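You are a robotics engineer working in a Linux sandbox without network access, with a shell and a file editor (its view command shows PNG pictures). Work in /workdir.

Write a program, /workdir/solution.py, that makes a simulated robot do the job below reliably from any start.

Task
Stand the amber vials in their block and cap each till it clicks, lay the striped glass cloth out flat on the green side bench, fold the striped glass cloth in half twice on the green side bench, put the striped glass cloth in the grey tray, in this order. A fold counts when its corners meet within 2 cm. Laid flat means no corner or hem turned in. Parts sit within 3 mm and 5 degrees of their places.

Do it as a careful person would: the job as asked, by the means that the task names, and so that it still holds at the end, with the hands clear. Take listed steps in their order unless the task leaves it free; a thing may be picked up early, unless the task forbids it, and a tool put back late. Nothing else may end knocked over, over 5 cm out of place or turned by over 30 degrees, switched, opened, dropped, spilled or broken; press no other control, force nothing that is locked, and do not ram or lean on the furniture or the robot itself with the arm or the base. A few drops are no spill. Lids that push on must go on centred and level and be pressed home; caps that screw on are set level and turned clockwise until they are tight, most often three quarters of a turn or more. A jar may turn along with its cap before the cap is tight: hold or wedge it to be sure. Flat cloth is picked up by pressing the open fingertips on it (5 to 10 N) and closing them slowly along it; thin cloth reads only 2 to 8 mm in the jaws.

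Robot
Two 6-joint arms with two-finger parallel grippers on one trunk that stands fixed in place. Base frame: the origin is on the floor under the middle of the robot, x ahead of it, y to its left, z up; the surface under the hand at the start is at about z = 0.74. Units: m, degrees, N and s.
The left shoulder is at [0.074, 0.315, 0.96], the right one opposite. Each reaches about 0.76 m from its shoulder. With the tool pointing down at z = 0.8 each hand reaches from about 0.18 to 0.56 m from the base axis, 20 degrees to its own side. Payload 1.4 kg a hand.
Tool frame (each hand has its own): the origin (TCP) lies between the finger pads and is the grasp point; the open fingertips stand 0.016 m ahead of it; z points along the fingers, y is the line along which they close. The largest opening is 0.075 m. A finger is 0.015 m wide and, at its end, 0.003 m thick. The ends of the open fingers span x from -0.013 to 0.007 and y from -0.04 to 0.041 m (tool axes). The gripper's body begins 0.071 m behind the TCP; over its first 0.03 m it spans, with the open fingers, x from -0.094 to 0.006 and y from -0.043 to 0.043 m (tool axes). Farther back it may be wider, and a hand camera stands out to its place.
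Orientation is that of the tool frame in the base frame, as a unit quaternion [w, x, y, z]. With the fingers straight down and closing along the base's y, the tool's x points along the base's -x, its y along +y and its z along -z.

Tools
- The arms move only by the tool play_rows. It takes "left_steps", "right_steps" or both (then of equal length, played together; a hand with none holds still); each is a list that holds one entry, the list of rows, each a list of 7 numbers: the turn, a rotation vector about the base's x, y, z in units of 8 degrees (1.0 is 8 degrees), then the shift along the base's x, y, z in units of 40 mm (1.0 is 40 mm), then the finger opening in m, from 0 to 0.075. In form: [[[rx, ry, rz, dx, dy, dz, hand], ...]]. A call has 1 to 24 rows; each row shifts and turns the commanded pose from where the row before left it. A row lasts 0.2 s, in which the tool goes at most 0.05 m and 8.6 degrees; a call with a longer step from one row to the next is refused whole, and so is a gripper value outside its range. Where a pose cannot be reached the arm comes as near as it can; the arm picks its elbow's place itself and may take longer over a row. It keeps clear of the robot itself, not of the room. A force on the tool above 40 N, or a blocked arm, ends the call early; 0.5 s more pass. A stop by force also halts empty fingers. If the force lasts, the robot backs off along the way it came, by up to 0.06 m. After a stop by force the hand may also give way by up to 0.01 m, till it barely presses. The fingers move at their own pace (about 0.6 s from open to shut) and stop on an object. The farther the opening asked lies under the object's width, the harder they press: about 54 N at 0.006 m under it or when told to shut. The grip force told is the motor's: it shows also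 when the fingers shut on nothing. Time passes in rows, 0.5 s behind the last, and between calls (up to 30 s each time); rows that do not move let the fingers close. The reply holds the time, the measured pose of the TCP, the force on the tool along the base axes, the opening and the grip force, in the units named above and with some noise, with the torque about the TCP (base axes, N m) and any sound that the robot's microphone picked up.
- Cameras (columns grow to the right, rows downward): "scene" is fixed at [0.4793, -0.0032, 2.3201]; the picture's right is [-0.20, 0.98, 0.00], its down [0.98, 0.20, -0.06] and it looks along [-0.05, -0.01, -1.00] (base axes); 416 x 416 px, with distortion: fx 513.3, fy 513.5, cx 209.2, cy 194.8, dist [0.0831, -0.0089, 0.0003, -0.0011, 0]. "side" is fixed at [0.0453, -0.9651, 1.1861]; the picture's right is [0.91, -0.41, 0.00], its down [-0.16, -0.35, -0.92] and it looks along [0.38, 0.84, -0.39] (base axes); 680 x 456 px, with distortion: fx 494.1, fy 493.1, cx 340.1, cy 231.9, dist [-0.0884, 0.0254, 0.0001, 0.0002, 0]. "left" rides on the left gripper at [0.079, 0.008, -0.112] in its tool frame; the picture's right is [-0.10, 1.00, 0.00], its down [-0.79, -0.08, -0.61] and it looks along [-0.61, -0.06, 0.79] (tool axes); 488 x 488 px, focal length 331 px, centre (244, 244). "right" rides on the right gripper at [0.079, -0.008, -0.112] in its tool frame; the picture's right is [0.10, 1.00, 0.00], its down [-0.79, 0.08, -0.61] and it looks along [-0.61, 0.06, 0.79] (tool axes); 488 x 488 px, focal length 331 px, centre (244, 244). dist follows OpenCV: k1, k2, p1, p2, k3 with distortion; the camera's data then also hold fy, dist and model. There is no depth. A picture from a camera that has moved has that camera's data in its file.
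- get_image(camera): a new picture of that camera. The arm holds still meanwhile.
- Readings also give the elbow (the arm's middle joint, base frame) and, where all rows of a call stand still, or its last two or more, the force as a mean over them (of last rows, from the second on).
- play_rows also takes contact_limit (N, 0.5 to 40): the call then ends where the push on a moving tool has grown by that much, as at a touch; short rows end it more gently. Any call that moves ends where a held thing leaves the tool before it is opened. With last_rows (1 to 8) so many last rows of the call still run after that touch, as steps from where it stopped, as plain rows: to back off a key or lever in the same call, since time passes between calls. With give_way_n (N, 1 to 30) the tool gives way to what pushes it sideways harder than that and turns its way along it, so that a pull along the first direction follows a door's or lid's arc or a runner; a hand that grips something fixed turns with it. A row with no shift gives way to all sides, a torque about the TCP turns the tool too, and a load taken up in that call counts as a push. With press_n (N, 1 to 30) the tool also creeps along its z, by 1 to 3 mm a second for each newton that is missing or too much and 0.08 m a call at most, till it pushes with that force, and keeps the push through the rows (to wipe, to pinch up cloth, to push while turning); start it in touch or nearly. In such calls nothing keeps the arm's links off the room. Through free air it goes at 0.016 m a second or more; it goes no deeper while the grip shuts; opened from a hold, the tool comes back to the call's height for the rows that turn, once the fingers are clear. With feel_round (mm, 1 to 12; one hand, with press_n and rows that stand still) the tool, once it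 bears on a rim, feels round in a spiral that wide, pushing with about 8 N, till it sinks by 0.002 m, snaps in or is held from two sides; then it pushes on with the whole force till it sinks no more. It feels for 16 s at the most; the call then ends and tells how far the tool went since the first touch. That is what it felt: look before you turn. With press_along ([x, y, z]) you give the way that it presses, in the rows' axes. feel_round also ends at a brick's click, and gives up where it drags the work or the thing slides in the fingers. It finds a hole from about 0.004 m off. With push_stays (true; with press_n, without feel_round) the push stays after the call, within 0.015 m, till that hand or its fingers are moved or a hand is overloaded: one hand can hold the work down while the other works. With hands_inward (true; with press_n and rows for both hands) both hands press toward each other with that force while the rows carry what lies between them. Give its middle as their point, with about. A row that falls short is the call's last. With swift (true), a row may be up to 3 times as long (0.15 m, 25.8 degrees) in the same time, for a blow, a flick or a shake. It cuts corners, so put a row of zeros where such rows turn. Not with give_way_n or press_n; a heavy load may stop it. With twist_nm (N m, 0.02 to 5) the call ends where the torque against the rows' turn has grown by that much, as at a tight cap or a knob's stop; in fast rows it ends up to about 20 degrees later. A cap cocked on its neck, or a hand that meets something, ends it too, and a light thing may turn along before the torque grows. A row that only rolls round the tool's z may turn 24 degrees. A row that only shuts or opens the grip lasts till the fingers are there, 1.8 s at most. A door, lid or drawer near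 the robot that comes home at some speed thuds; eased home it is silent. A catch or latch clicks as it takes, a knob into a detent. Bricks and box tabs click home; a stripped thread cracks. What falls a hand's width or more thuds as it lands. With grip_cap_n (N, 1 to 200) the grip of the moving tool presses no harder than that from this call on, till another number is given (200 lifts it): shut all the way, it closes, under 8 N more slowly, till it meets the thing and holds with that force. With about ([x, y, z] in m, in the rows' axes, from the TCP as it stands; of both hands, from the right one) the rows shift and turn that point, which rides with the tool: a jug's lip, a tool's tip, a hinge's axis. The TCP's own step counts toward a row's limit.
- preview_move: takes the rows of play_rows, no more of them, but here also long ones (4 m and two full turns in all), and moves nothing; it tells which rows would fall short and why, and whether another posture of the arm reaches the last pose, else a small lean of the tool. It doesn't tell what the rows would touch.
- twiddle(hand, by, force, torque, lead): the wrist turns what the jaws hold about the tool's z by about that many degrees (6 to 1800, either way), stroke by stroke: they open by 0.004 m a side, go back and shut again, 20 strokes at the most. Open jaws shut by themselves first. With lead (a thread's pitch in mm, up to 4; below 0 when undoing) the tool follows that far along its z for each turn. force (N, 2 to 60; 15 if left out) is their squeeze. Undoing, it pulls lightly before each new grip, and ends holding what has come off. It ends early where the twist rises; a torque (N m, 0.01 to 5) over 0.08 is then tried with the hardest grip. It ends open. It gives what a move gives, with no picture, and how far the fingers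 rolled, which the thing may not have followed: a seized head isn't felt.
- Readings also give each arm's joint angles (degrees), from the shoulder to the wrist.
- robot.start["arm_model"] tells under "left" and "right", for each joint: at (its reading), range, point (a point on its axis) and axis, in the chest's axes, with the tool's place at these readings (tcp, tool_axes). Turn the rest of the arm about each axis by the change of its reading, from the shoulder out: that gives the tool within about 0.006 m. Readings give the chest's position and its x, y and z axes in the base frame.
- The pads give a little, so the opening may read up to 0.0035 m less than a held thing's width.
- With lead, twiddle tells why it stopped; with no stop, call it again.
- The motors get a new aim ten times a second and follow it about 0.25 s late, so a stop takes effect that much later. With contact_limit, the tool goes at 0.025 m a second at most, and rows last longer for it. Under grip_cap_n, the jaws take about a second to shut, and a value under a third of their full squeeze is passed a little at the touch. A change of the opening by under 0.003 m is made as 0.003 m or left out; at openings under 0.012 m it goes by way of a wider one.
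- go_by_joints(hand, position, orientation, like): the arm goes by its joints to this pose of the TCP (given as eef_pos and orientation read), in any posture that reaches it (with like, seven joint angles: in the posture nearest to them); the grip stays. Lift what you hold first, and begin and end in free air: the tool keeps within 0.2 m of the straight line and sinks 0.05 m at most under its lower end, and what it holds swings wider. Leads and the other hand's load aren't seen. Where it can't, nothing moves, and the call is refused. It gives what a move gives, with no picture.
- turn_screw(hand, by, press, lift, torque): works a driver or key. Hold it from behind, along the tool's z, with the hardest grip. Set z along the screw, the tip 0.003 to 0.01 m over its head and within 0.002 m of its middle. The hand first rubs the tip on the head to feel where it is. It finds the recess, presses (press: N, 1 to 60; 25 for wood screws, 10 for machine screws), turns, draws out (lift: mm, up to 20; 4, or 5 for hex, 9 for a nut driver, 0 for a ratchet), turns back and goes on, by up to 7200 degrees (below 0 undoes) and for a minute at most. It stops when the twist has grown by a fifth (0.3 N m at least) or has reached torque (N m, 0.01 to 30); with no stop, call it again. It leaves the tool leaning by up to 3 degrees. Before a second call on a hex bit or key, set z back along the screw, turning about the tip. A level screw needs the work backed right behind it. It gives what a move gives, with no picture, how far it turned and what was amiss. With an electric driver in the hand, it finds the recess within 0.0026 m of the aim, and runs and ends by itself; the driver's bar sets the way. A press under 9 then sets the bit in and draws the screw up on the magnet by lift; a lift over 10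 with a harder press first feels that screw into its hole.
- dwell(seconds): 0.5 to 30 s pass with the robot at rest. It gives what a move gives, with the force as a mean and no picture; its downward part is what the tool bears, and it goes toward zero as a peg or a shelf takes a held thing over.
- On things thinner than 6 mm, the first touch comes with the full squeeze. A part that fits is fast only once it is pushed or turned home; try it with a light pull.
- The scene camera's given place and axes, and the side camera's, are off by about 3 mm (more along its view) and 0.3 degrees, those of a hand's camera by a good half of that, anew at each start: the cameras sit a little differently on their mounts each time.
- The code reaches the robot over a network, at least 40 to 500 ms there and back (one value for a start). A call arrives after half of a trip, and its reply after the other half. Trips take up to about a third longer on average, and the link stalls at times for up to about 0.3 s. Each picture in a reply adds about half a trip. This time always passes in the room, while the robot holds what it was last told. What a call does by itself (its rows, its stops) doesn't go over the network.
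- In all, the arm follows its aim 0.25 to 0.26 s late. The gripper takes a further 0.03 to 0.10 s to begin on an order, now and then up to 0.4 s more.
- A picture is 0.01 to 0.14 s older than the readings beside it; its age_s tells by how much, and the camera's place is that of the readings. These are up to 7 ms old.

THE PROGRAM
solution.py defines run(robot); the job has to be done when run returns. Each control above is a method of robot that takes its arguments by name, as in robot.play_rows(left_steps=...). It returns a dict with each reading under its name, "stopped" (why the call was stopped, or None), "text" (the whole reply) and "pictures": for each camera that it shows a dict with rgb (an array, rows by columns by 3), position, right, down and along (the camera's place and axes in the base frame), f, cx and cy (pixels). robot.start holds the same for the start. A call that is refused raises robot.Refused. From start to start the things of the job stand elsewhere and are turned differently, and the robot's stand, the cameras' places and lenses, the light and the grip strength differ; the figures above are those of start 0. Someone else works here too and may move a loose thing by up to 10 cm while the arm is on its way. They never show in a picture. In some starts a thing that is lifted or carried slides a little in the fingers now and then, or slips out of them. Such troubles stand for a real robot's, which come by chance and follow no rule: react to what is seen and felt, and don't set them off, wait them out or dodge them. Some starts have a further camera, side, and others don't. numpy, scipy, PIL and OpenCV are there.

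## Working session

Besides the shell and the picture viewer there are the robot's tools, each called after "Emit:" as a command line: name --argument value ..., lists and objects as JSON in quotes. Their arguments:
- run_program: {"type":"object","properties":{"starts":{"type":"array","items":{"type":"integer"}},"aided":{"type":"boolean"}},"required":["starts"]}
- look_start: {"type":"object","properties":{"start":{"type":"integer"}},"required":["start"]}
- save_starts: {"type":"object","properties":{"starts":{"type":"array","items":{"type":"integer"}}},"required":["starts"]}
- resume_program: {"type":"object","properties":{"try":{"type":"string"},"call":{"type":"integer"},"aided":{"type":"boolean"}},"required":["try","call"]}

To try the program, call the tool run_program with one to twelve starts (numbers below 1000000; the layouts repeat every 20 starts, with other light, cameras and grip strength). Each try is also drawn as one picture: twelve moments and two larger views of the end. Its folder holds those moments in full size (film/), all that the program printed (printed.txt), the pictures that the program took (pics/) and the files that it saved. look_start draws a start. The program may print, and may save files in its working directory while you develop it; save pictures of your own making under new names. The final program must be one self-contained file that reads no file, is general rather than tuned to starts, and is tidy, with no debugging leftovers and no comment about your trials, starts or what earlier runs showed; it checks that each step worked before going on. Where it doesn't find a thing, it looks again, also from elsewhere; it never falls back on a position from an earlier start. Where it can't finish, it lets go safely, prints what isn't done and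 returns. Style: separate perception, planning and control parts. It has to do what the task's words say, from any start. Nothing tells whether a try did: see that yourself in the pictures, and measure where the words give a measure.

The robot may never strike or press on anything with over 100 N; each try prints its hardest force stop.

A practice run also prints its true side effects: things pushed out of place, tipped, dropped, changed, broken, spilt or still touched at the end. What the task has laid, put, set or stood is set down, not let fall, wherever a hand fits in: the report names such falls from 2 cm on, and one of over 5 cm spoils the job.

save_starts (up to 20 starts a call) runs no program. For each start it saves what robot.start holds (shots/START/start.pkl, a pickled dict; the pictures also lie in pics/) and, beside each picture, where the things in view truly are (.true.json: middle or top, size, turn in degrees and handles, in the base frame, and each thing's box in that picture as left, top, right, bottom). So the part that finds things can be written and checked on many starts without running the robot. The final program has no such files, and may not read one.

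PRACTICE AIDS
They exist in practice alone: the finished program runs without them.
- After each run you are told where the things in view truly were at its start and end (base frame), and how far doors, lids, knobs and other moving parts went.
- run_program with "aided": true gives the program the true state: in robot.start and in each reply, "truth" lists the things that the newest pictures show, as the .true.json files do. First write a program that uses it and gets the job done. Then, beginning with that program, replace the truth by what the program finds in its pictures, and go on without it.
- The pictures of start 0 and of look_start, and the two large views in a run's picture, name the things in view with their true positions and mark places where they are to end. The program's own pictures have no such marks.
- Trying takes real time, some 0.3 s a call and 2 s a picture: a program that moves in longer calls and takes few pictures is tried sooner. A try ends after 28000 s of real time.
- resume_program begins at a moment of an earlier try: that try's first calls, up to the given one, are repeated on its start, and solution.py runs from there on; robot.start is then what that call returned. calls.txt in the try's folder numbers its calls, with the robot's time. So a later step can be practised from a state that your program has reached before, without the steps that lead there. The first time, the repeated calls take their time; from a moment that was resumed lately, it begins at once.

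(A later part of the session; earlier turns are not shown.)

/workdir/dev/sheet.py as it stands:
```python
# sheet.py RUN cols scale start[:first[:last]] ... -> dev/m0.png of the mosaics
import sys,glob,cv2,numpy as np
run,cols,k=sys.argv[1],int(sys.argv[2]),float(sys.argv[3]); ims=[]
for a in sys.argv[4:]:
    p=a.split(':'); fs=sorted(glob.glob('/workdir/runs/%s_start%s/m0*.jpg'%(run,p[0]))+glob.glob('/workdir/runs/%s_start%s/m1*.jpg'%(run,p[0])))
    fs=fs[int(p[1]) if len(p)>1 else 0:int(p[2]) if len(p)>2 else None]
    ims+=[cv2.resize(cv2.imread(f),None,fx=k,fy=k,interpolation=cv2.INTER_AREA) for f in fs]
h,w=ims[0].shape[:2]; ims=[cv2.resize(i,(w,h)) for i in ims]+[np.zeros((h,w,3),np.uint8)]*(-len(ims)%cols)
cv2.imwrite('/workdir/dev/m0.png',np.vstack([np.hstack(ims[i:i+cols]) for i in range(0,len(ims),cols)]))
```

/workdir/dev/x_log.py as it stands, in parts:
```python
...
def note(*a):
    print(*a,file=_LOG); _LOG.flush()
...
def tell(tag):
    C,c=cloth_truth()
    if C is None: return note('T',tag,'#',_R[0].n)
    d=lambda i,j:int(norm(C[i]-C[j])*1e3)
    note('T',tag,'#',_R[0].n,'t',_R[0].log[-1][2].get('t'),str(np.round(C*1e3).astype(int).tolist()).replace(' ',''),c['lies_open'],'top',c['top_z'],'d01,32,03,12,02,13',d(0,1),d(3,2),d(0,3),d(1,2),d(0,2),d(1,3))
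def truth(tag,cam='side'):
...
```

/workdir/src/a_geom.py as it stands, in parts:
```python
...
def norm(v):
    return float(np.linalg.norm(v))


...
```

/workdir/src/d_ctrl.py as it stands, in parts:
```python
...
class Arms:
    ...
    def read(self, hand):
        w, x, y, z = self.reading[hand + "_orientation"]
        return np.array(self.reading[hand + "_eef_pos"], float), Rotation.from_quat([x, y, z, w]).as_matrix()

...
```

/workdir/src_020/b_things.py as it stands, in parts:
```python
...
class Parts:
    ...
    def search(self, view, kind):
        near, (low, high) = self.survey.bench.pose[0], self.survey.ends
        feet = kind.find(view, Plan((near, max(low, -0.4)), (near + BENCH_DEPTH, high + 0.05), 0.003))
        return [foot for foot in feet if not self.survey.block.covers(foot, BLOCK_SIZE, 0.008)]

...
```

View /workdir/dev/m0.png

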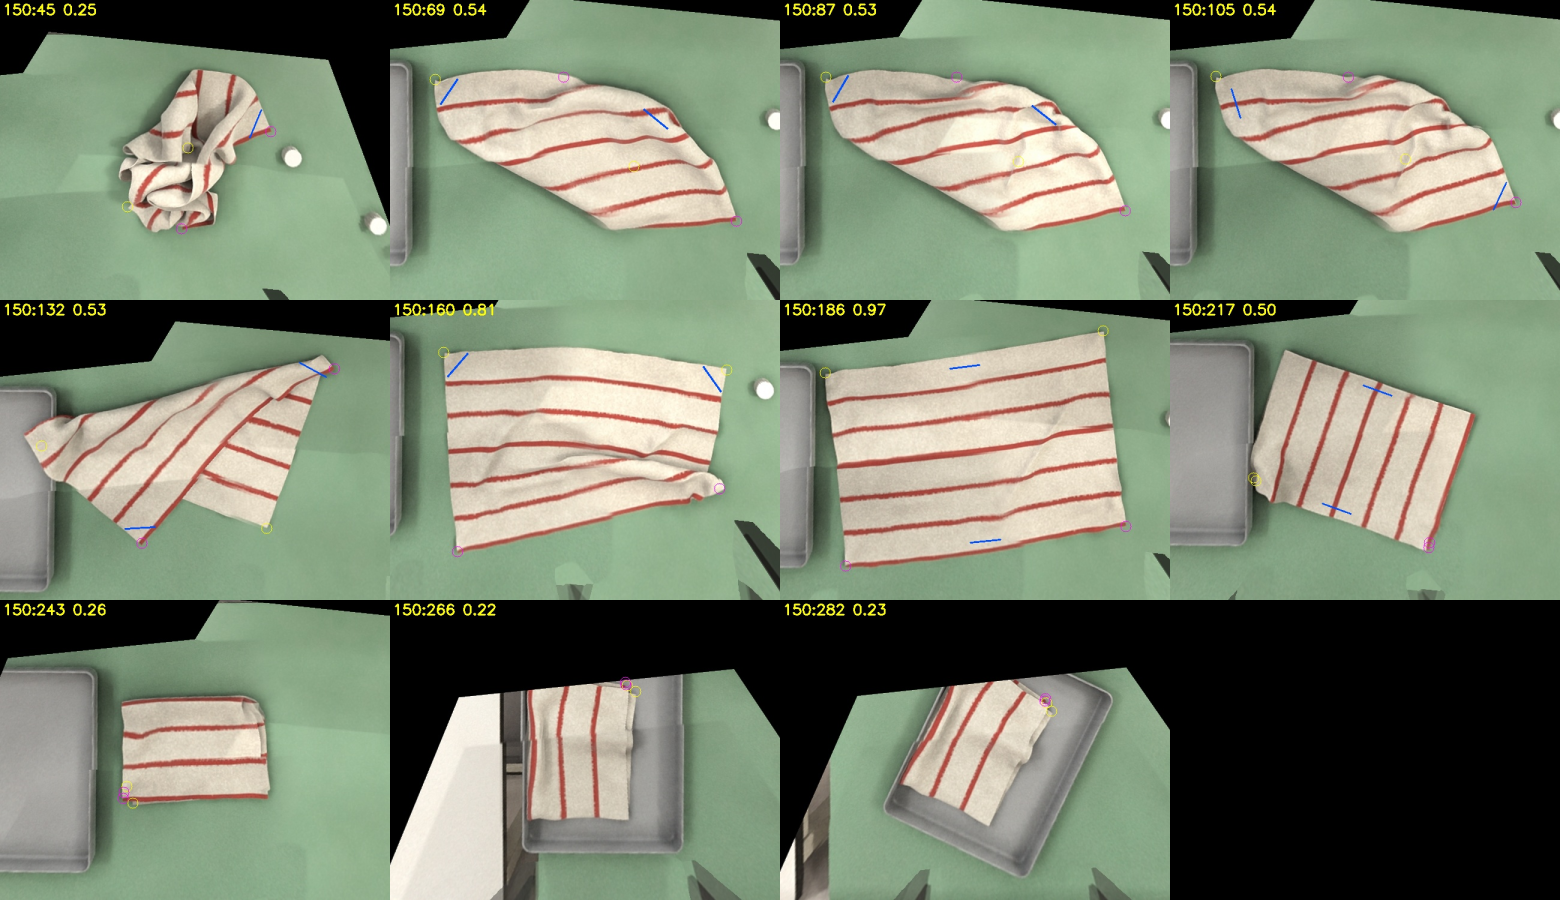

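```bash
cd /workdir; for s in 140 141 142 143 144 145 146 147 149 153 158; do echo "=== $s $(grep -a ROOM runs/022_start$s/note.txt | cut -c1-100) $(grep -a VIALS runs/022_start$s/note.txt | grep -o "'second.*")"; grep -aE "^(T (turned|laid|carried|tray|end)|FOLD|STOW|  folded|  midline|TROUBLE|  lifted)" runs/022_start$s/note.txt | awk '/^FOLD/{f=1} f' | sed -e 's/t None \[\[.*\]\]//' -e 's/d01,32,03,12,02,13//' | cut -c1-110; done
```

```text
=== 140 ROOM [ 0.448 -0.02   0.74 ] -4.2 [ 0.454  -0.46    0.0064] [0.4415 0.3792 0.0018] 41.6 'second': 0.06, 'taut': 0.012, 'stow': 0, 'lean': 22, 'fold_speed': 0.12}
=== 141 ROOM [ 0.448 -0.02   0.74 ] -4.2 [ 0.4556 -0.4619  0.0144] [0.4399 0.3807 0.002 ] 39.5 'second': 0.06, 'taut': 0.012, 'stow': 0, 'lean': 10, 'fold_speed': 0.12}
FOLD 1 0.12
  midline [[287.0, -3.0], [621.0, -32.0]] right gap 32
  lifted ('l', 0.0021) ('r', 0.0021)
T turned # 474  0.07 top 1.006  320 336 19 31 332 323
T laid # 479  0.49 top 0.775  329 337 10 36 340 326
  folded True
FOLD 2 0.12
  midline [[373.0, -9.0], [595.0, 73.0]] left gap 28
  lifted ('r', 0.0024) ('l', 0.003)
TROUBLE the fingers did not catch both layers
  folded False
FOLD 2 0.12
  midline [[368.0, -6.0], [596.0, 80.0]] left gap 31
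  lifted ('r', 0.0072) ('l', 0.0027)
TROUBLE the fingers did not catch both layers
  folded False
FOLD 2 0.12
  midline [[369.0, -11.0], [595.0, 83.0]] left gap 33
  lifted ('r', 0.0027) ('l', 0.0024)
TROUBLE the fingers did not catch both layers
  folded False
=== 142 ROOM [ 0.448 -0.02   0.74 ] -4.2 [ 0.4548 -0.4641 -0.0108] [ 0.3911  0.38   -0.0002] 49.2 'second': 0.07, 'taut': 0.012, 'stow': 0, 'lean': 10, 'fold_speed': 0.12}
FOLD 1 0.24
  midline [[283.0, -2.0], [611.0, -43.0]] right gap 20
  lifted ('l', 0.0021) ('r', 0.0021)
T turned # 193  0.06 top 1.008  329 320 17 19 328 322
T laid # 198  0.48 top 0.773  338 322 16 14 333 326
  folded True
FOLD 2 0.24
  midline [[373.0, -8.0], [592.0, 75.0]] left gap 36
  lifted ('r', 0.0035) ('l', 0.0035)
T turned # 219  0.08 top 0.944  43 55 11 37 47 50
T laid # 224  0.23 top 0.787  49 21 13 59 15 48
  folded False
  lifted ('l', 0.0024)
  lifted ('l', 0.0059) ('r', 0.0028)
  lifted ('l', 0.0021) ('r', 0.0018)
  lifted ('l', 0.0024) ('r', 0.0024)
  lifted ('l', 0.0032) ('r', 0.0021)
  lifted ('l', 0.0028) ('r', 0.0028)
  lifted ('l', 0.0024) ('r', 0.0018)
FOLD 1 0.12
  midline [[284.0, -5.0], [614.0, -49.0]] right gap 20
  lifted ('l', 0.0024) ('r', 0.0024)
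T turned # 439  0.07 top 1.008  329 309 45 25 343 298
T laid # 444  0.49 top 0.77  335 315 34 16 345 306
  folded True
FOLD 2 0.12
  midline [[369.0, -11.0], [595.0, 71.0]] left gap 34
  lifted ('r', 0.0035) ('l', 0.0024)
TROUBLE the fingers did not catch both layers
  folded False
FOLD 2 0.12
  midline [[372.0, -14.0], [598.0, 70.0]] left gap 31
  lifted ('r', 0.0038) ('l', 0.0024)
TROUBLE the fingers did not catch both layers
  folded False
=== 143 ROOM [ 0.448 -0.02   0.74 ] -4.2 [ 0.4742 -0.5331  0.3411] [ 0.4423  0.3581 -0.0042] 53.2 'second': 0.07, 'taut': 0.012, 'stow': 0, 'lean': 10, 'fold_speed': 0.12}
FOLD 1 0.12
  midline [[275.0, -24.0], [605.0, -56.0]] right gap 30
TROUBLE the hands were stopped: left hand out of reach, approached as far as the arm can
=== 144 ROOM [ 0.4507 -0.0327  0.74  ] -5.593426237837892 [ 0.427  -0.4747 -0.0107] [0.4397 0.3286 0.0028] 2 'second': 0.06, 'taut': 0.012, 'stow': 0, 'lean': 22, 'fold_speed': 0.12}
FOLD 1 0.12
  midline [[306.0, -39.0], [630.0, -52.0]] right gap 18
  lifted ('l', 0.0023) ('r', 0.0019)
TROUBLE the hands were stopped: left hand out of reach, approached as far as the arm can
  folded False
=== 145 ROOM [ 0.448 -0.02   0.74 ] -4.2 [ 0.4535 -0.4619 -0.0095] [ 0.3407  0.3581 -0.0218] 64.1 'second': 0.06, 'taut': 0.012, 'stow': 0, 'lean': 22, 'fold_speed': 0.12}
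FOLD 1 0.24
  midline [[283.0, 4.0], [614.0, -27.0]] right gap 13
  lifted ('l', 0.0022) ('r', 0.0027)
T turned # 319  0.06 top 1.01  332 319 21 14 336 316
T laid # 324  0.47 top 0.8  336 325 22 8 341 320
  folded True
FOLD 2 0.24
  midline [[390.0, -7.0], [606.0, 95.0]] left gap 28
  lifted ('r', 0.003) ('l', 0.0023)
TROUBLE the fingers did not catch both layers
  folded False
FOLD 2 0.24
  midline [[399.0, -3.0], [609.0, 105.0]] left gap 27
  lifted ('r', 0.0034) ('l', 0.0028)
T turned # 371  0.07 top 0.95  6 47 36 23 28 39
TROUBLE the hands were stopped: stopped in row 8 (right hand): the arm was blocked; the commanded pose is now 
  folded False
  lifted ('r', 0.0058)
=== 146 ROOM [ 0.4949 -0.02    0.74  ] -4.2 [ 0.4764 -0.4643  0.0226] [ 0.4901  0.3546 -0.0027] 62.1 'second': 0.07, 'taut': 0.012, 'stow': 0, 'lean': 22, 'fold_speed': 0.12}
FOLD 1 0.24
  midline [[326.0, -0.0], [656.0, -20.0]] right gap 25
  lifted ('l', 0.0022) ('r', 0.0022)
T turned # 443  0.08 top 1.009  327 322 29 28 344 306
T laid # 448  0.48 top 0.771  334 324 28 17 347 311
  folded True
FOLD 2 0.24
  midline [[371.0, -6.0], [590.0, 73.0]] left gap 32
  lifted ('r', 0.0032) ('l', 0.0103)
T turned # 467  0.13 top 0.94  127 35 135 109 154 112
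T laid # 472  0.25 top 0.791  153 39 87 164 124 161
  folded False
STOW
  lifted ('r', 0.0077)
T carried # 492  0.18 top 0.995  190 56 228 87 242 101
T laid # 495  0.29 top 0.787  165 45 274 79 237 110
T tray # 501  0.31 top 0.786  165 46 275 78 237 111
T tray # 537  0.27 top 0.79  131 48 254 80 210 124
T end # 539  0.27 top 0.79  131 48 254 80 210 124
=== 147 ROOM [ 0.448 -0.02   0.74 ] -4.2 [ 0.4301 -0.5092  0.2821] [ 0.3904  0.3549 -0.0132] 57.5 'second': 0.07, 'taut': 0.012, 'stow': 0, 'lean': 10, 'fold_speed': 0.12}
=== 149 ROOM [ 0.448 -0.02   0.74 ] -4.2 [ 0.5051 -0.5443 -0.0688] [ 0.3909  0.3541 -0.0145] 53.2 'second': 0.06, 'taut': 0.012, 'stow': 1, 'lean': 10, 'fold_speed': 0.12}
FOLD 1 0.24
  midline [[283.0, -20.0], [610.0, -27.0]] right gap 16
  lifted ('l', 0.0022) ('r', 0.0026)
T turned # 455  0.07 top 1.008  327 328 27 46 325 333
T laid # 460  0.48 top 0.773  322 330 13 33 328 326
  folded True
FOLD 2 0.24
  midline [[372.0, -10.0], [597.0, 73.0]] left gap 36
  lifted ('r', 0.0033) ('l', 0.003)
T turned # 483  0.09 top 0.945  42 59 29 34 32 68
T laid # 488  0.24 top 0.79  41 50 32 63 28 54
  folded True
STOW
  lifted ('r', 0.0037)
T carried # 511  0.09 top 1.006  29 103 70 37 37 76
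T laid # 514  0.21 top 0.805  44 80 76 48 19 37
T tray # 520  0.24 top 0.788  44 89 85 47 19 47
T tray # 537  0.24 top 0.788  44 89 85 47 19 47
T end # 539  0.24 top 0.788  44 89 85 47 19 47
=== 153 ROOM [ 0.4953 -0.02    0.74  ] -4.2 [ 0.474  -0.5958  0.0069] [ 0.4892  0.3551 -0.0084] 75.4 'second': 0.06, 'taut': 0.012, 'stow': 0, 'lean': 10, 'fold_speed': 0.12}
=== 158 ROOM [ 0.496 -0.02   0.74 ] -4.2 [ 0.4752 -0.4649  0.0108] [0.4914 0.3797 0.0025] 59.8 'second': 0.07, 'taut': 0.012, 'stow': 0, 'lean': 22, 'fold_speed': 0.12}
FOLD 1 0.12
  midline [[342.0, -7.0], [673.0, -31.0]] right gap 25
  lifted ('l', 0.002) ('r', 0.0029)
T turned # 266  0.08 top 1.011  322 320 19 16 329 313
T laid # 271  0.48 top 0.769  332 336 12 14 337 330
  folded True
FOLD 2 0.12
  midline [[373.0, -7.0], [597.0, 69.0]] left gap 34
  lifted ('r', 0.0031) ('l', 0.0025)
TROUBLE the fingers did not catch both layers
  folded False
FOLD 2 0.12
  midline [[369.0, -11.0], [594.0, 71.0]] left gap 37
  lifted ('r', 0.0031) ('l', 0.0031)
T turned # 311  0.08 top 0.944  32 63 35 25 51 38
T laid # 316  0.23 top 0.782  25 24 18 17 37 8
  folded True
STOW
  lifted ('r', 0.0101)
T carried # 336  0.14 top 0.991  24 89 198 120 110 209
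T laid # 339  0.28 top 0.796  30 73 168 189 165 183
T tray # 345  0.29 top 0.795  30 74 168 189 166 182
T tray # 362  0.26 top 0.793  26 78 135 175 151 151
T end # 364  0.26 top 0.793  26 78 135 175 151 151
```

```bash
cd /workdir; cat > dev/t_fold.py <<'E'
import re,sys,glob,numpy as np
np.set_printoptions(linewidth=200,suppress=True)
for d in sorted(glob.glob('/workdir/runs/%s_start*'%sys.argv[1])):
    L=open(d+'/note.txt',errors='ignore').read().split('\n'); last=None
    C=lambda l:np.array(eval(re.search(r'\[\[.*\]\]',l).group()),float)
    for i,l in enumerate(L):
        if l.startswith('T look'): last=C(l)
        if l.startswith('FOLD'):
            n=int(l.split()[1]); seg=[]
            for m in L[i+1:]:
                seg.append(m)
                if m.startswith('T look'): break
            if not any(m.startswith('T laid') for m in seg): continue
            mid=C([m for m in seg if 'midline' in m][0]); ax=(mid[1]-mid[0]); ax/=np.linalg.norm(ax); nl=np.array([-ax[1],ax[0]])
            prs=[(0,3),(1,2)] if n==1 else [(0,1),(3,2)]
            out=[]
            for a,b in prs:
                m=(last[a,:2]+last[b,:2])/2; out.append('mid@%d off %+d len %d'%((m-mid[0])@ax,(m-mid[0])@nl,np.linalg.norm(last[a]-last[b])))
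            print(d[-3:],l,'|',' ; '.join(out)); print('     ',[m for m in seg if 'pressed' in m][0].replace('array','').replace('np.float64','')[:170])
            for tag in ('turned','look'):
                P=C([m for m in seg if m.startswith('T '+tag)][0]); u=(P[prs[0][0]]+P[prs[0][1]]-P[prs[1][0]]-P[prs[1][1]])[:2]; u/=np.linalg.norm(u)+1e-9
                if n==2: u=np.array([0,1.])
                u=u*np.sign(u[1]); w=np.array([u[1],-u[0]]); o=[]
                for a,b in prs:
                    if (last[a,:2]-last[b,:2])@nl<0: a,b=b,a
                    D=P[a]-P[b]; o.append('left-right: out %+d side %+d z %+d (y %d)'%(D[:2]@w,D[:2]@u,D[2],P[a,1]))
                print('     ',tag,' ; '.join(o))
E
python3 dev/t_fold.py 022
```

```text
141 FOLD 1 0.12 | mid@337 off -2 len 472 ; mid@11 off +11 len 446
        pressed ('l', ([ 1., -2.,  4.]), ([-5., 15.]), (12.2)) ('r', ([-0.,  2.,  2.]), ([-5., 35.]), (9.2))
      turned left-right: out +15 side -3 z +11 (y -103) ; left-right: out +10 side +13 z -26 (y 213)
      look left-right: out +8 side +2 z +5 (y -88) ; left-right: out +34 side +10 z +8 (y 230)
142 FOLD 1 0.24 | mid@320 off -9 len 456 ; mid@-1 off -2 len 468
        pressed ('l', ([ 1., -1.,  2.]), ([-7.,  5.]), (13.7)) ('r', ([1., 1., 1.]), ([-7., 28.]), (10.1))
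      turned left-right: out +8 side +7 z +14 (y -86) ; left-right: out +18 side +0 z +2 (y 215)
      look left-right: out -6 side +11 z +10 (y -80) ; left-right: out +13 side -4 z +1 (y 228)
142 FOLD 2 0.24 | mid@219 off +0 len 337 ; mid@223 off +3 len 321
        pressed ('r', ([1., 2., 3.]), ([21., 25.]), (13.1)) ('l', ([ 1.,  0., -0.]), ([21., 25.]), (10.4))
      turned left-right: out -32 side -7 z -29 (y 124) ; left-right: out -49 side +25 z -8 (y 147)
      look left-right: out +17 side -46 z -5 (y 112) ; left-right: out -9 side +14 z -16 (y 163)
142 FOLD 1 0.12 | mid@309 off -4 len 451 ; mid@-2 off +1 len 465
        pressed ('l', ([-1., -0.,  2.]), ([-8.,  5.]), (12.5)) ('r', ([2., 1., 2.]), ([-8., 28.]), (11.5))
      turned left-right: out +31 side +32 z -1 (y -72) ; left-right: out +21 side +12 z +3 (y 213)
      look left-right: out +12 side +29 z +11 (y -69) ; left-right: out +13 side +9 z +4 (y 232)
145 FOLD 1 0.24 | mid@334 off -1 len 460 ; mid@12 off -2 len 461
        pressed ('l', ([ 0., -1.,  3.]), ([-5.,  5.]), (11.8)) ('r', ([ 1.,  2., -1.]), ([-5., 29.]), (7.2))
      turned left-right: out +12 side +16 z -5 (y -100) ; left-right: out +13 side +3 z +4 (y 198)
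      look left-right: out +10 side +16 z +12 (y -54) ; left-right: out +0 side +6 z +7 (y 241)
146 FOLD 1 0.24 | mid@3 off -2 len 459 ; mid@331 off +0 len 468
        pressed ('l', ([ 1., -1.,  2.]), ([-3., 30.]), (10.4)) ('r', ([2., 2., 4.]), ([-3., 45.]), (9.0))
      turned left-right: out +18 side -21 z +8 (y 201) ; left-right: out +22 side -16 z +6 (y -92)
      look left-right: out -3 side -22 z +18 (y 211) ; left-right: out +7 side -11 z +7 (y -93)
146 FOLD 2 0.24 | mid@218 off +6 len 334 ; mid@220 off -10 len 323
        pressed ('r', ([1., 2., 3.]), ([20., 25.]), (13.0)) ('l', ([-0., -0.,  1.]), ([20., 26.]), (10.7))
      turned left-right: out -123 side +32 z -7 (y 60) ; left-right: out -27 side -4 z +22 (y 132)
      look left-right: out -123 side +91 z -7 (y 60) ; left-right: out -36 side -14 z +0 (y 120)
149 FOLD 1 0.24 | mid@11 off +0 len 467 ; mid@335 off +0 len 457
        pressed ('l', ([-1.,  1., -0.]), ([-1.,  5.]), (11.1)) ('r', ([-2., -0.,  1.]), ([-1., 31.]), (10.4))
      turned left-right: out +26 side +5 z +6 (y 207) ; left-right: out +42 side +2 z -20 (y -107)
      look left-right: out +7 side +2 z +11 (y 221) ; left-right: out +28 side -7 z +14 (y -88)
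149 FOLD 2 0.24 | mid@213 off +0 len 321 ; mid@231 off -3 len 331
        pressed ('r', ([0., 2., 3.]), ([20., 25.]), (12.2)) ('l', ([-2.,  1., -1.]), ([20., 24.]), (9.4))
      turned left-right: out -14 side +27 z +30 (y 129) ; left-right: out -48 side +5 z +35 (y 139)
      look left-right: out +1 side +36 z +11 (y 117) ; left-right: out -40 side -18 z +6 (y 125)
150 FOLD 1 0.12 | mid@321 off +0 len 471 ; mid@-4 off +2 len 468
        pressed ('r', ([-1.,  0.,  2.]), ([ 7., 15.]), (12.3)) ('l', ([-2., -0., -3.]), ([ 7., 27.]), (10.2))
      turned left-right: out -29 side -7 z +6 (y 99) ; left-right: out -23 side -6 z -2 (y -205)
      look left-right: out -7 side -1 z -2 (y 87) ; left-right: out -3 side -5 z -2 (y -206)
150 FOLD 2 0.12 | mid@229 off +12 len 308 ; mid@224 off +8 len 312
        pressed ('l', ([-0., -1.,  1.]), ([-19.,  25.]), (11.2)) ('r', ([0., 1., 1.]), ([-19.,  25.]), (11.8))
      turned left-right: out +24 side +1 z -6 (y -140) ; left-right: out +12 side -2 z +18 (y -137)
      look left-right: out +20 side -6 z +3 (y -162) ; left-right: out -18 side -15 z +6 (y -161)
158 FOLD 1 0.12 | mid@333 off +0 len 462 ; mid@7 off +2 len 468
        pressed ('l', ([ 1., -2.,  2.]), ([-4., 30.]), (10.0)) ('r', ([3., 1., 3.]), ([-4., 47.]), (9.1))
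      turned left-right: out +17 side +9 z +1 (y -86) ; left-right: out +14 side +7 z +2 (y 211)
      look left-right: out +11 side +2 z +5 (y -90) ; left-right: out +2 side +4 z +13 (y 225)
158 FOLD 2 0.12 | mid@218 off -2 len 321 ; mid@228 off +5 len 314
        pressed ('r', ([3., 2., 4.]), ([20., 25.]), (13.8)) ('l', ([-0.,  0., -0.]), ([20., 25.]), (11.3))
      turned left-right: out -16 side +24 z +14 (y 144) ; left-right: out -58 side +19 z -19 (y 153)
      look left-right: out -15 side +20 z +6 (y 145) ; left-right: out -12 side +18 z -14 (y 156)
```

```bash
cd /workdir; python3 dev/sheet.py 022 5 0.5 141:-5:-3 142:5:8 142:-4:-2 145:-7:-5 146:-5:-2 149:-5:-2 158:-6:-1; echo ok
```

```text
ok
```

View /workdir/dev/m0.png

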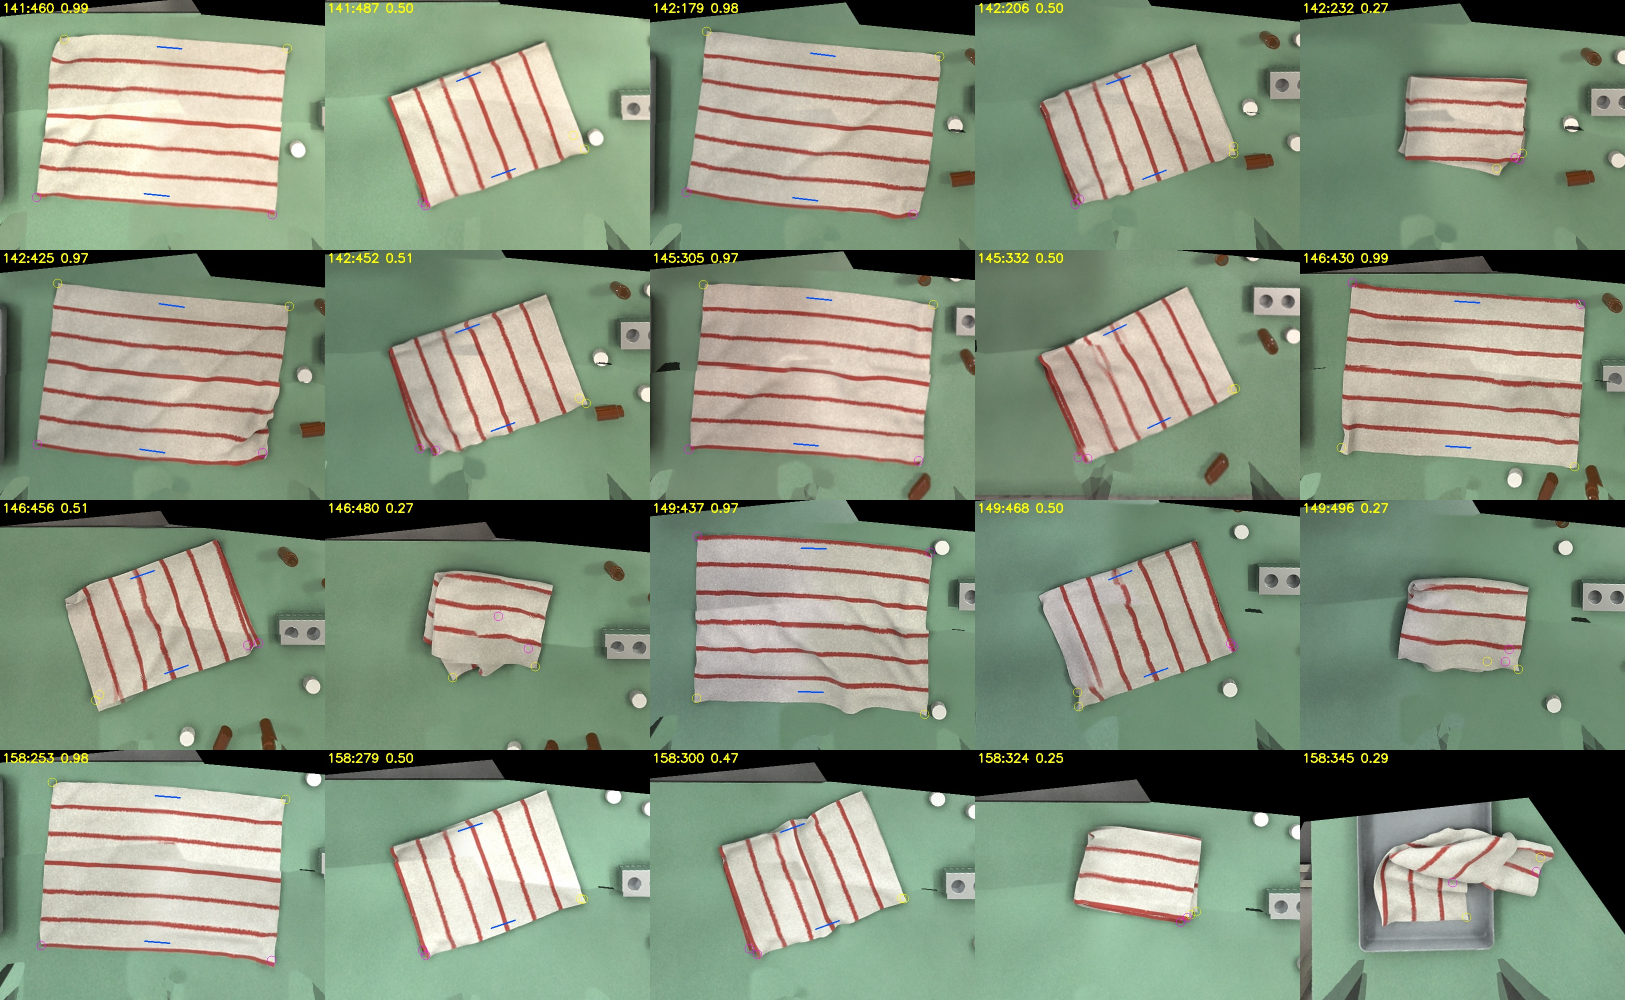

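```bash
cd /workdir; ls runs/022_start{142,146,149,150,158,141,145}/s*_{turned,laid,carried}* 2>/dev/null | sed 's/runs.022_start//' | tr '\n' ' '; for s in 150 158 141 147; do grep -a "real time" runs/022_start$s/note.txt; done; python3 - <<'E'
import pickle,glob
for d in sorted(glob.glob('/workdir/runs/020_start*'))[:12]:
    L=pickle.load(open(d+'/log.pkl','rb')); real=0; out=[]; nxt=100
    for n,k,r in L:
        real+=r.get('real',0)
        if (r.get('t') or 0)>nxt: out.append(int(real)); nxt+=100
    print(d[-3:],out)
E
```

```text
141/s473_turned_side.png 141/s478_laid_side.png 142/s192_turned_side.png 142/s197_laid_side.png 142/s218_turned_side.png 142/s223_laid_side.png 142/s438_turned_side.png 142/s443_laid_side.png 145/s318_turned_side.png 145/s323_laid_side.png 145/s370_turned_side.png 146/s442_turned_side.png 146/s447_laid_side.png 146/s466_turned_side.png 146/s471_laid_side.png 146/s491_carried_side.png 146/s494_laid_side.png 149/s454_turned_side.png 149/s459_laid_side.png 149/s482_turned_side.png 149/s487_laid_side.png 149/s510_carried_side.png 149/s513_laid_side.png 150/s203_turned_side.png 150/s208_laid_side.png 150/s229_turned_side.png 150/s234_laid_side.png 150/s256_carried_side.png 150/s259_laid_side.png 158/s265_turned_side.png 158/s270_laid_side.png 158/s310_turned_side.png 158/s315_laid_side.png 158/s335_carried_side.png 158/s338_laid_side.png real time 1197.1952669620514
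real time 1725.4439325332642
real time 2231.681458711624
real time 5326.649323225021
120 [128, 250, 425, 688, 935, 1173]
123 [154, 281, 441, 642, 952, 1227, 1486, 1707, 1989]
125 [148, 287, 431, 576, 677, 914, 1190, 1504, 1722, 1945]
127 [115, 230, 380, 534, 779, 1014, 1236, 1492, 1716]
128 [116, 269, 414, 592, 713, 958, 1186, 1425, 1635, 1872, 2124, 2240, 2505]
129 [152, 300, 459, 642, 920, 1263, 1506, 1724, 1890]
130 [134, 262, 420, 607, 860, 1096, 1294]
133 [139, 264, 411, 554, 699, 930, 1225, 1476, 1710, 1943]
134 [130, 275, 427, 637, 908, 1129, 1221, 1336, 1436]
136 [146, 269, 402, 561, 754, 1019, 1253, 1442]
138 [130, 249, 409, 594, 765, 1010, 1245, 1505, 1703, 2000]
139 [125, 251, 405, 578, 826, 1093, 1315, 1465]
```

```bash
cd /workdir; python3 dev/sides.py 022 4 1.5 150:203 150:208 150:229 150:234 150:256 158:265 158:310 158:335 142:192 142:218 142:223 146:466; echo ok
```

```text
ok
```

View /workdir/dev/m0.png

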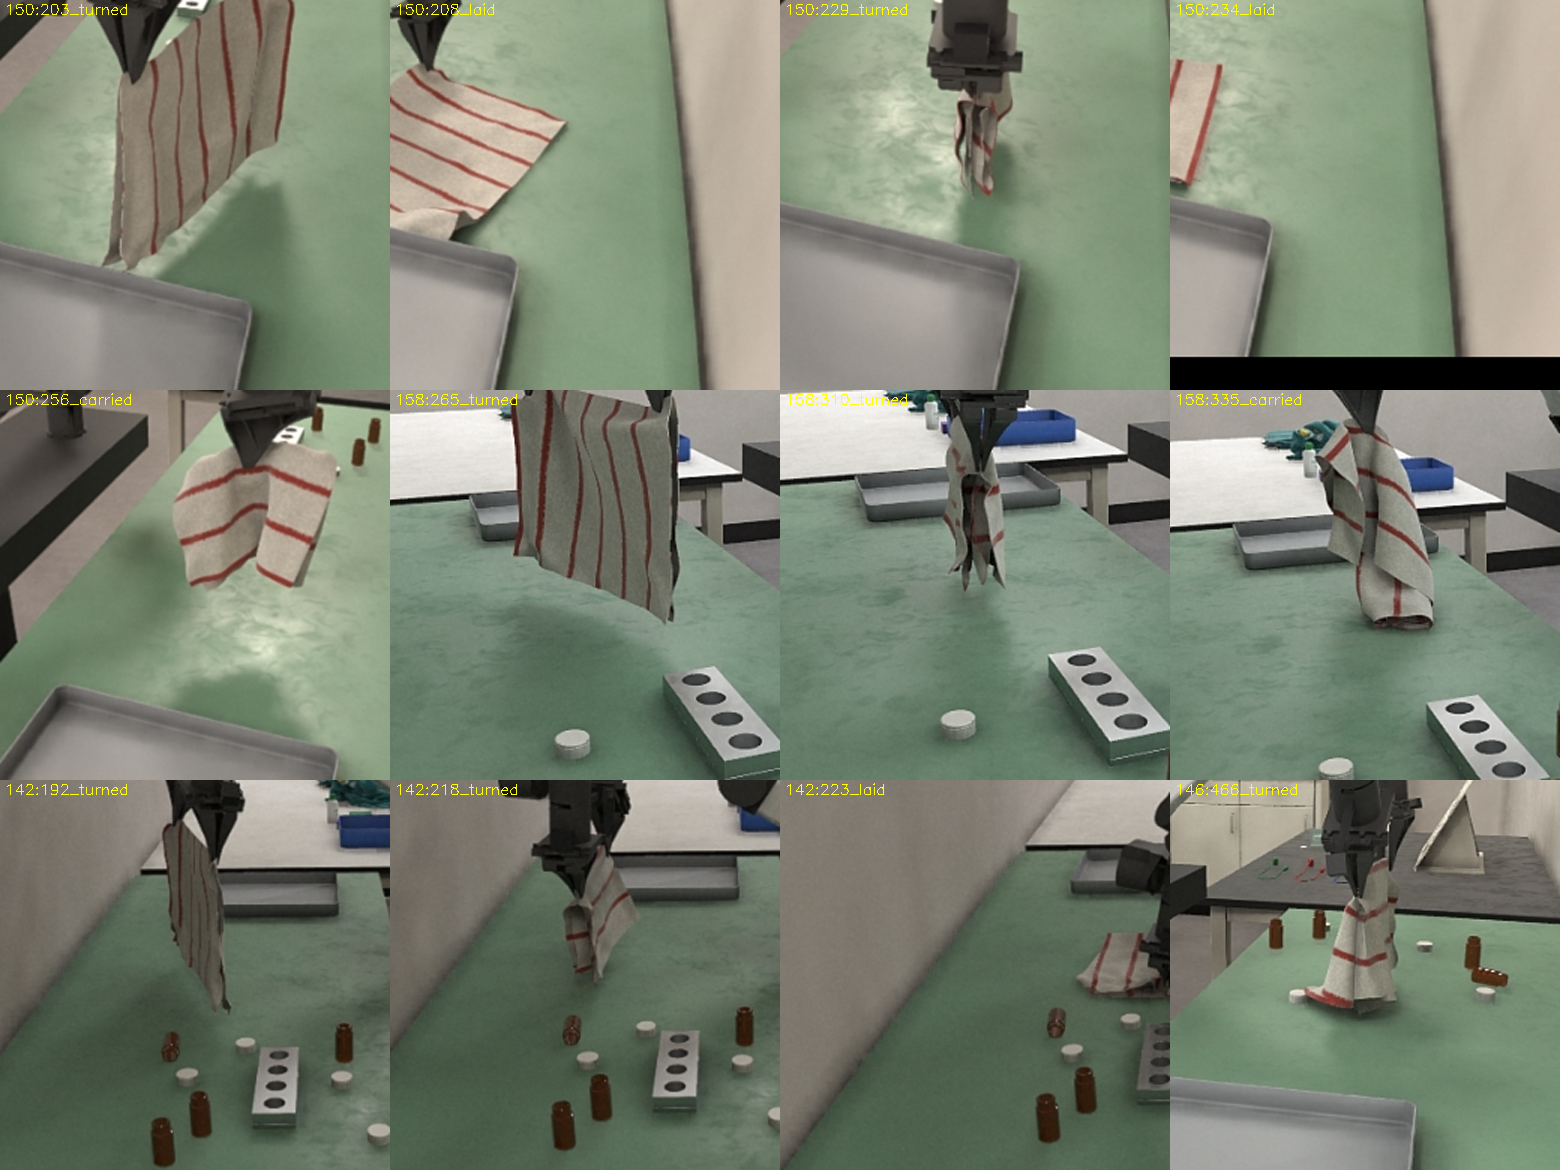

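```bash
cd /workdir; cat > dev/t_hist.py <<'E'
import re,sys,glob,numpy as np
P=[];E=[]
for d in sorted(glob.glob('/workdir/runs/%s_start*'%sys.argv[1])):
    L=open(d+'/note.txt',errors='ignore').read().split('\n'); out=[]; cur=None; last=0
    for l in L:
        if l.startswith('Q '):
            a=float(l.split()[1]); out.append('%d%s'%(a*100,'F' if 'flat' in l else ''))
            if cur and cur[0]=='edge' and not cur[3]: E.append((cur[1]['v'],cur[1]['side'],cur[1]['merit'],cur[2],a,l))
            cur=None; last=a
        elif l.startswith('V '): v=eval(l.split(' ',2)[2]); cur=[l.split()[1],v,last,0]; out.append(l.split()[1][0]+str(v['v'])+{1:'<',-1:'>',0:''}[v['side']])
        elif l.startswith('FOLD'): out.append('FOLD'+l.split()[1])
        elif l.startswith('STOW'): out.append('STOW')
        elif l.startswith('TROUBLE'):
            out.append('!'+('catch' if 'catch' in l else 'slip' if 'slip' in l or 'held thing' in l else 'reach' if 'reach' in l else 'nf' if 'not found' in l else l[8:60]))
            if cur: cur[3]=1
    print(d[-3:],' '.join(out)[:700])
if len(sys.argv)>2:
  for v in range(3):
    for good in (0,1):
        print('v',v,'two corners' if good else 'one',[(e[1],int(e[3]*100),int(e[4]*100)) for e in E if e[0]==v and (e[2]>2.5)==good])
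E
python3 dev/t_hist.py 022 1; grep -a WALL runs/022_start*/note.txt | cut -c14-; grep -an -B12 -m1 "force" runs/022_start147/note.txt | cut -c1-220
```

```text
140 23 h1 28 p2 62 e2> 95 e1> 96 e2> 95 e2> 97 e0< !catch 95 e0< !catch 95 e1< !slip 94 p1 !catch 96 p1 55 e1> 80 e2< 77 e1< !slip 77 e2> 83 p0 59 p1 23
141 24 h1 28 h2 28 e2> 63 e2> 63 e2< 97 e0< 98 e1< 98 e0< 97 e0< 98 e1< 98 e2< 99 e1< 98 p0 56 e1> 98 e0< 98 e0> 99F FOLD1 50 FOLD2 !catch 49 FOLD2 !catch 48 FOLD2 !catch 47
142 25 h0 32 p0 56 e1> 92 e0< 96 e1< 98F FOLD1 50 FOLD2 27 27 h1 33 p2 44 p0 67 e2> 95 e1< 97 e2< 97 e0< 97 FOLD1 51 FOLD2 !catch 49 FOLD2 !catch 47
143 25 h2 46 p1 56 e2> 75 e2< !slip 75 e0> 99 e1> 99 e2> 99 e1< 98 e2> 100 e2> 98 p0 56 e2> 90 e0< 98 e1> !catch 97 e1< 98 FOLD1 !reach
144 25 h0 31 p2 19 h0 25 h0 24 h2 35 p0 44 e0> 54 p0 52 e1> 83 e0< 97 e0< !catch 95 e0> !catch 95 e2< 98 e2< 97 e2< !catch 94 e2> 95 FOLD1 !reach 39
145 28 h1 33 h1 31 p0 56 p0 55 h0 37 p2 52 e2> 93 e0< 96 e2> 97F FOLD1 50 FOLD2 !catch 47 FOLD2 !the hands were stopped: stopped in row 8 (right hand 24 24 h2 24
146 27 h2 40 p2 50 p1 !catch 51 p1 50 h2 26 p1 52 e1> 79 e1< !catch 80 e0> !slip 37 e2< 51 p0 50 e0> 80 e2< 98 e0> 98 e1< !slip 99F FOLD1 51 FOLD2 27 STOW 30 26
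147 24 h0 39 h2 47 e1> 32 h2 51 p1 55 p1 !catch 55 e2> 33 p1 47 p1 !catch 51 p2 !catch 57 p2 !reach !the hands were stopped: stopped in row 4 (left hand) !nf !nf !nf !nf !nf !nf !nf !nf !nf !nf !nf !nf !nf !nf !nf !nf !nf !nf !nf !nf !nf !nf !nf !nf !nf !nf !nf !nf
149 25 h0 34 h0 31 p2 49 p0 !slip 50 p1 38 h0 40 p2 !slip 34 p2 43 e1> 50 p1 55 e1> 97 e0< 97 e0< 97 e1< !catch 96 e2> 97F FOLD1 50 FOLD2 27 STOW 25 25
150 25 h1 54 e0< !catch 53 e1< !catch 54 p2 53 e0> 81 e2< 97F FOLD1 50 FOLD2 26 STOW 22 23
153 25 h2 43 p2 !catch 44 p1 56 e1> 80 e2< 91 e0< 95 e1> 95 e2< 94 e2> 94 e1< 96 e2< 95 e2< 95 p1 56 e1> 83
158 26 h1 !catch 26 h2 36 p0 !catch 37 e2> !catch 37 p1 !slip 38 p1 52 e0> 95 e1< !catch 96 e1< !catch 94 e2> 98F FOLD1 50 FOLD2 !catch 47 FOLD2 25 STOW 28 26
v 0 one [(-1, 75, 99), (1, 90, 98), (-1, 44, 54), (1, 83, 97), (-1, 50, 80), (1, 97, 97), (-1, 53, 81), (-1, 52, 95)]
v 0 two corners [(1, 97, 98), (1, 98, 97), (1, 97, 98), (1, 98, 98), (-1, 98, 99), (1, 92, 96), (1, 97, 97), (1, 93, 96), (-1, 98, 98), (1, 97, 97), (1, 91, 95)]
v 1 one [(-1, 55, 80), (-1, 56, 98), (-1, 56, 92), (1, 99, 98), (1, 97, 98), (-1, 52, 83), (-1, 52, 79), (-1, 47, 32), (-1, 43, 50), (-1, 55, 97), (-1, 56, 80), (-1, 56, 83)]
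v 1 two corners [(-1, 95, 96), (1, 98, 98), (1, 98, 98), (1, 99, 98), (1, 96, 98), (1, 95, 97), (-1, 99, 99), (-1, 95, 95), (1, 94, 96)]
v 2 one [(-1, 96, 95), (-1, 95, 97), (-1, 77, 83), (-1, 28, 63), (-1, 63, 63), (-1, 56, 75), (-1, 56, 90), (-1, 52, 93), (1, 37, 51), (-1, 55, 33), (-1, 94, 98)]
v 2 two corners [(-1, 62, 95), (1, 80, 77), (1, 63, 97), (1, 98, 99), (-1, 67, 95), (1, 97, 97), (-1, 99, 99), (-1, 98, 100), (-1, 100, 98), (1, 95, 98), (1, 98, 97), (-1, 94, 95), (-1, 96, 97), (1, 80, 98), (-1, 96, 97), (1, 81, 97), (1, 80, 91), (1, 95, 94), (-1, 94, 94), (1, 96, 95), (1, 95, 95)]
t143/note.txt:WALL left -2.3 -0.4 -0.4
t143/note.txt:WALL left -2.1 -0.5 -0.5
t145/note.txt:WALL right -13.4 -12.3 -4.7
t145/note.txt:WALL right -12.4 -11.2 -3.7
t145/note.txt:WALL right -4.4 -3.3 -0.8
t145/note.txt:WALL right -13.1 -11.8 -3.8
t149/note.txt:WALL left -4.3 -1.8 -0.2
78-T look # 296 t 504.8 [[471,194,793],[421,147,910],[479,232,741],[299,48,741]] 0.23 top 0.992 d01,32,03,12,02,13 135 257 231 197 64 230
79-Q 0.51 [182. 429. 117. 495.] [ 0.31 -0.98 -0.1   0.  ] 87 46 
80-V pair {'v': 2, 'side': 0, 'merit': 5.1, 'm': [0.31, -0.1]}
81-  pressed ('l', array([-4.,  0., 13.]), array([-41.,   0.]), np.float64(33.5)) ('r', array([-2.,  1., -1.]), array([-13.,  48.]), np.float64(9.3))
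82-  lifted ('l', 0.0084) ('r', 0.0)
83-TROUBLE the fingers did not catch the cloth
84-  pressed ('l', array([-12.,  -6.,  14.]), array([-41.,   0.]), np.float64(33.2)) ('r', array([-3.,  0.,  0.]), array([-13.,  48.]), np.float64(8.8))
85-T look # 318 t None [[191,266,794],[213,289,917],[477,234,741],[296,47,744]] 0.22 top 1.002 d01,32,03,12,02,13 127 260 247 322 292 308
86-Q 0.58 [352. 560. 369. 270.] [ 0.17  0.    0.25 -0.89] 41 141 
87-V pair {'v': 2, 'side': 0, 'merit': 5.1, 'm': [0.17, 0.0]}
88-   #324 t=550.9 play_rows {'left hand out of reach, approached as far as the arm can': "row 2 (row 2: the arm would meet the robot's body; short by 0.003 m and 0.0 degrees)"}
89-TROUBLE the hands were stopped: left hand out of reach, approached as far as the arm can
90:   #327 t=554.3 play_rows {'stopped': 'stopped in row 4 (left hand): the force on the tool passed its limit at 56 N (the readings are from after the stop); the commanded pose is now the measured one', 'stops so far': 
```

```bash
cd /workdir; sed -n 60,78p runs/022_start147/note.txt | cut -c1-200; cat dev/pic.py; python3 - <<'E'
import pickle,numpy as np
L=pickle.load(open('/workdir/runs/022_start145/log.pkl','rb'))
for i in range(3,len(L)-4):
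    if [l[0] for l in L[i:i+3]]==['get_image','play_rows','get_image'] and len(L[i+1][1].get('right_steps',[[]])[0])==2 and 'left_steps' not in L[i+1][1]:
        for n,k,r in L[i-3:i+3]: print(i,n,list(k.values())[0] if n=='get_image' else len(list(k.values())[0][0]),r.get('t'),r.get('right_eef_pos'),r.get('right_joint angles'),[ (p.get('age_s'),np.round(p['along'],3).tolist()) for p in r['pictures'].values()])
        print()
E
```

```text
T hung # 226 t None [[499,-250,741],[363,-65,741],[331,-352,837],[344,-343,1087]] 0.23 top 1.087 d01,32,03,12,02,13 229 250 390 304 218 444
  pressed ('l', array([ 5., -2., 11.]), array([39., 22.]), np.float64(8.6)) ('r', array([1., 0., 1.]), array([101.,   0.]), np.float64(7.1))
T look # 238 t None [[430,-311,741],[379,-84,741],[370,-397,741],[583,-360,741]] 0.34 top 0.789 d01,32,03,12,02,13 232 216 160 313 104 343
Q 0.33 [252. 254. 341. 102.] [0.   0.46 0.   0.  ] 48 53 
V pair {'v': 1, 'side': 0, 'merit': 4.0, 'm': [-0.83, -0.02]}
  pressed ('l', array([  1., -11.,  13.]), array([-32.,   0.]), np.float64(15.1)) ('r', array([-2.,  1., -2.]), array([78.,  0.]), np.float64(9.9))
  lifted ('l', 0.0076) ('r', 0.0044)
  taut 0.492 0.477
T taut # 257 t None [[460,111,994],[446,248,1077],[419,-169,947],[387,-261,1149]] 0.16 top 1.192 d01,32,03,12,02,13 160 224 409 437 286 517
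  lay -0.9973144772244581 top 0.310 run 0.420
T hung # 260 t None [[768,73,893],[754,199,979],[730,-223,850],[690,-295,1049]] 0.17 top 1.097 d01,32,03,12,02,13 153 215 407 441 301 503
T look # 272 t None [[245,480,763],[198,463,897],[474,237,741],[300,51,741]] 0.37 top 0.981 d01,32,03,12,02,13 143 254 433 389 334 452
Q 0.47 [425. 338. 188. 187.] [ 0.    0.   -0.47  0.  ] 75 45 
V pair {'v': 1, 'side': 0, 'merit': 4.7, 'm': [-0.24, -0.73]}
  pressed ('l', array([-3.,  2., 14.]), array([-74.,   0.]), np.float64(18.5)) ('r', array([-3., -1., -2.]), array([99.,  0.]), np.float64(9.7))
  lifted ('l', 0.0044) ('r', 0.0)
TROUBLE the fingers did not catch the cloth
  pressed ('l', array([ 6.,  8., 15.]), array([-74.,   0.]), np.float64(17.1)) ('r', array([-1., -1., -2.]), array([99.,  0.]), np.float64(6.2))
T look # 296 t 504.8 [[471,194,793],[421,147,910],[479,232,741],[299,48,741]] 0.23 top 0.992 d01,32,03,12,02,13 135 257 231 197 64 230
# pic.py RUN cols size start:n[:cam] ... -> dev/m0.png (last picture at or before logged call n), true corners marked
exec(open('/workdir/dev/lib.py').read())
run,cols,size=sys.argv[1],int(sys.argv[2]),int(sys.argv[3]); ims=[]; cache={}
for a in sys.argv[4:]:
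    s,n,*cam=a.split(':')
    if s not in cache: cache[s]=loadpics('/workdir/runs/%s_start%s'%(run,s))
    i,c,p,last,t=[x for x in cache[s][1] if x[0]<=int(n) and (not cam or x[1]==cam[0])][-1]
    im=p['rgb'][:,:,::-1].copy(); k=size/max(im.shape[:2]); im=cv2.resize(im,None,fx=k,fy=k,interpolation=cv2.INTER_AREA)
    cv2.putText(im,'%s:%d %s'%(s,i,c),(4,14),0,.45,(0,255,255),1); ims.append(im)
cv2.imwrite('/workdir/dev/m0.png',grid(ims,cols))
104 play_rows 9 146.5 [0.2947, -0.1744, 1.0379] [23.8, 3.6, 0.0, 87.0, 84.0, 89.7, 26.1] []
104 get_image left None None None [(0.034, [0.678, -0.038, -0.734])]
104 get_image right None None None [(0.04, [0.665, 0.067, -0.744])]
104 get_image right None None None [(0.044, [0.665, 0.067, -0.744])]
104 play_rows 2 147.9 [0.2916, -0.1754, 1.0404] [23.9, 3.7, 0.0, 86.5, 85.2, 89.7, 26.1] []
104 get_image right None None None [(0.051, [0.666, 0.067, -0.743])]

186 play_rows 9 290.1 [0.2928, -0.1716, 1.0434] [24.6, 2.6, 0.0, 86.6, 84.1, 90.1, 27.1] []
186 get_image left None None None [(0.036, [0.674, -0.04, -0.737])]
186 get_image right None None None [(0.033, [0.67, 0.06, -0.739])]
186 get_image right None None None [(0.036, [0.671, 0.06, -0.739])]
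186 play_rows 2 291.6 [0.2875, -0.1742, 1.0418] [24.6, 2.6, 0.0, 87.1, 85.1, 90.1, 27.1] []
186 get_image right None None None [(0.033, [0.673, 0.062, -0.737])]

300 play_rows 11 442.8 [0.2967, -0.1731, 1.0364] [24.0, 4.0, 0.0, 86.9, 83.7, 90.1, 26.7] []
300 get_image left None None None [(0.038, [0.687, -0.04, -0.725])]
300 get_image right None None None [(0.035, [0.682, 0.063, -0.729])]
300 get_image right None None None [(0.038, [0.681, 0.063, -0.73])]
300 play_rows 2 444.3 [0.2965, -0.1732, 1.0364] [24.0, 4.0, 0.0, 86.9, 83.8, 90.1, 26.7] []
300 get_image right None None None [(0.021, [0.676, 0.06, -0.735])]

414 play_rows 9 617.4 [0.2985, -0.1714, 1.0389] [24.2, 4.3, 0.0, 86.0, 83.9, 90.0, 26.6] []
414 get_image left None None None [(0.048, [0.675, -0.031, -0.737])]
414 get_image right None None None [(0.054, [0.663, 0.059, -0.746])]
414 get_image right None None None [(0.034, [0.667, 0.06, -0.742])]
414 play_rows 2 618.9 [0.2935, -0.1735, 1.0389] [24.2, 4.3, 0.0, 86.1, 85.1, 90.0, 26.6] []
414 get_image right None None None [(0.028, [0.666, 0.06, -0.743])]
```

```bash
cd /workdir; python3 dev/pic.py 022 4 380 145:103:right 145:104:right 145:106:right 145:109:right 147:257:side 147:267:left 147:267:right 147:270:left; echo ok
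```

```text
ok
```

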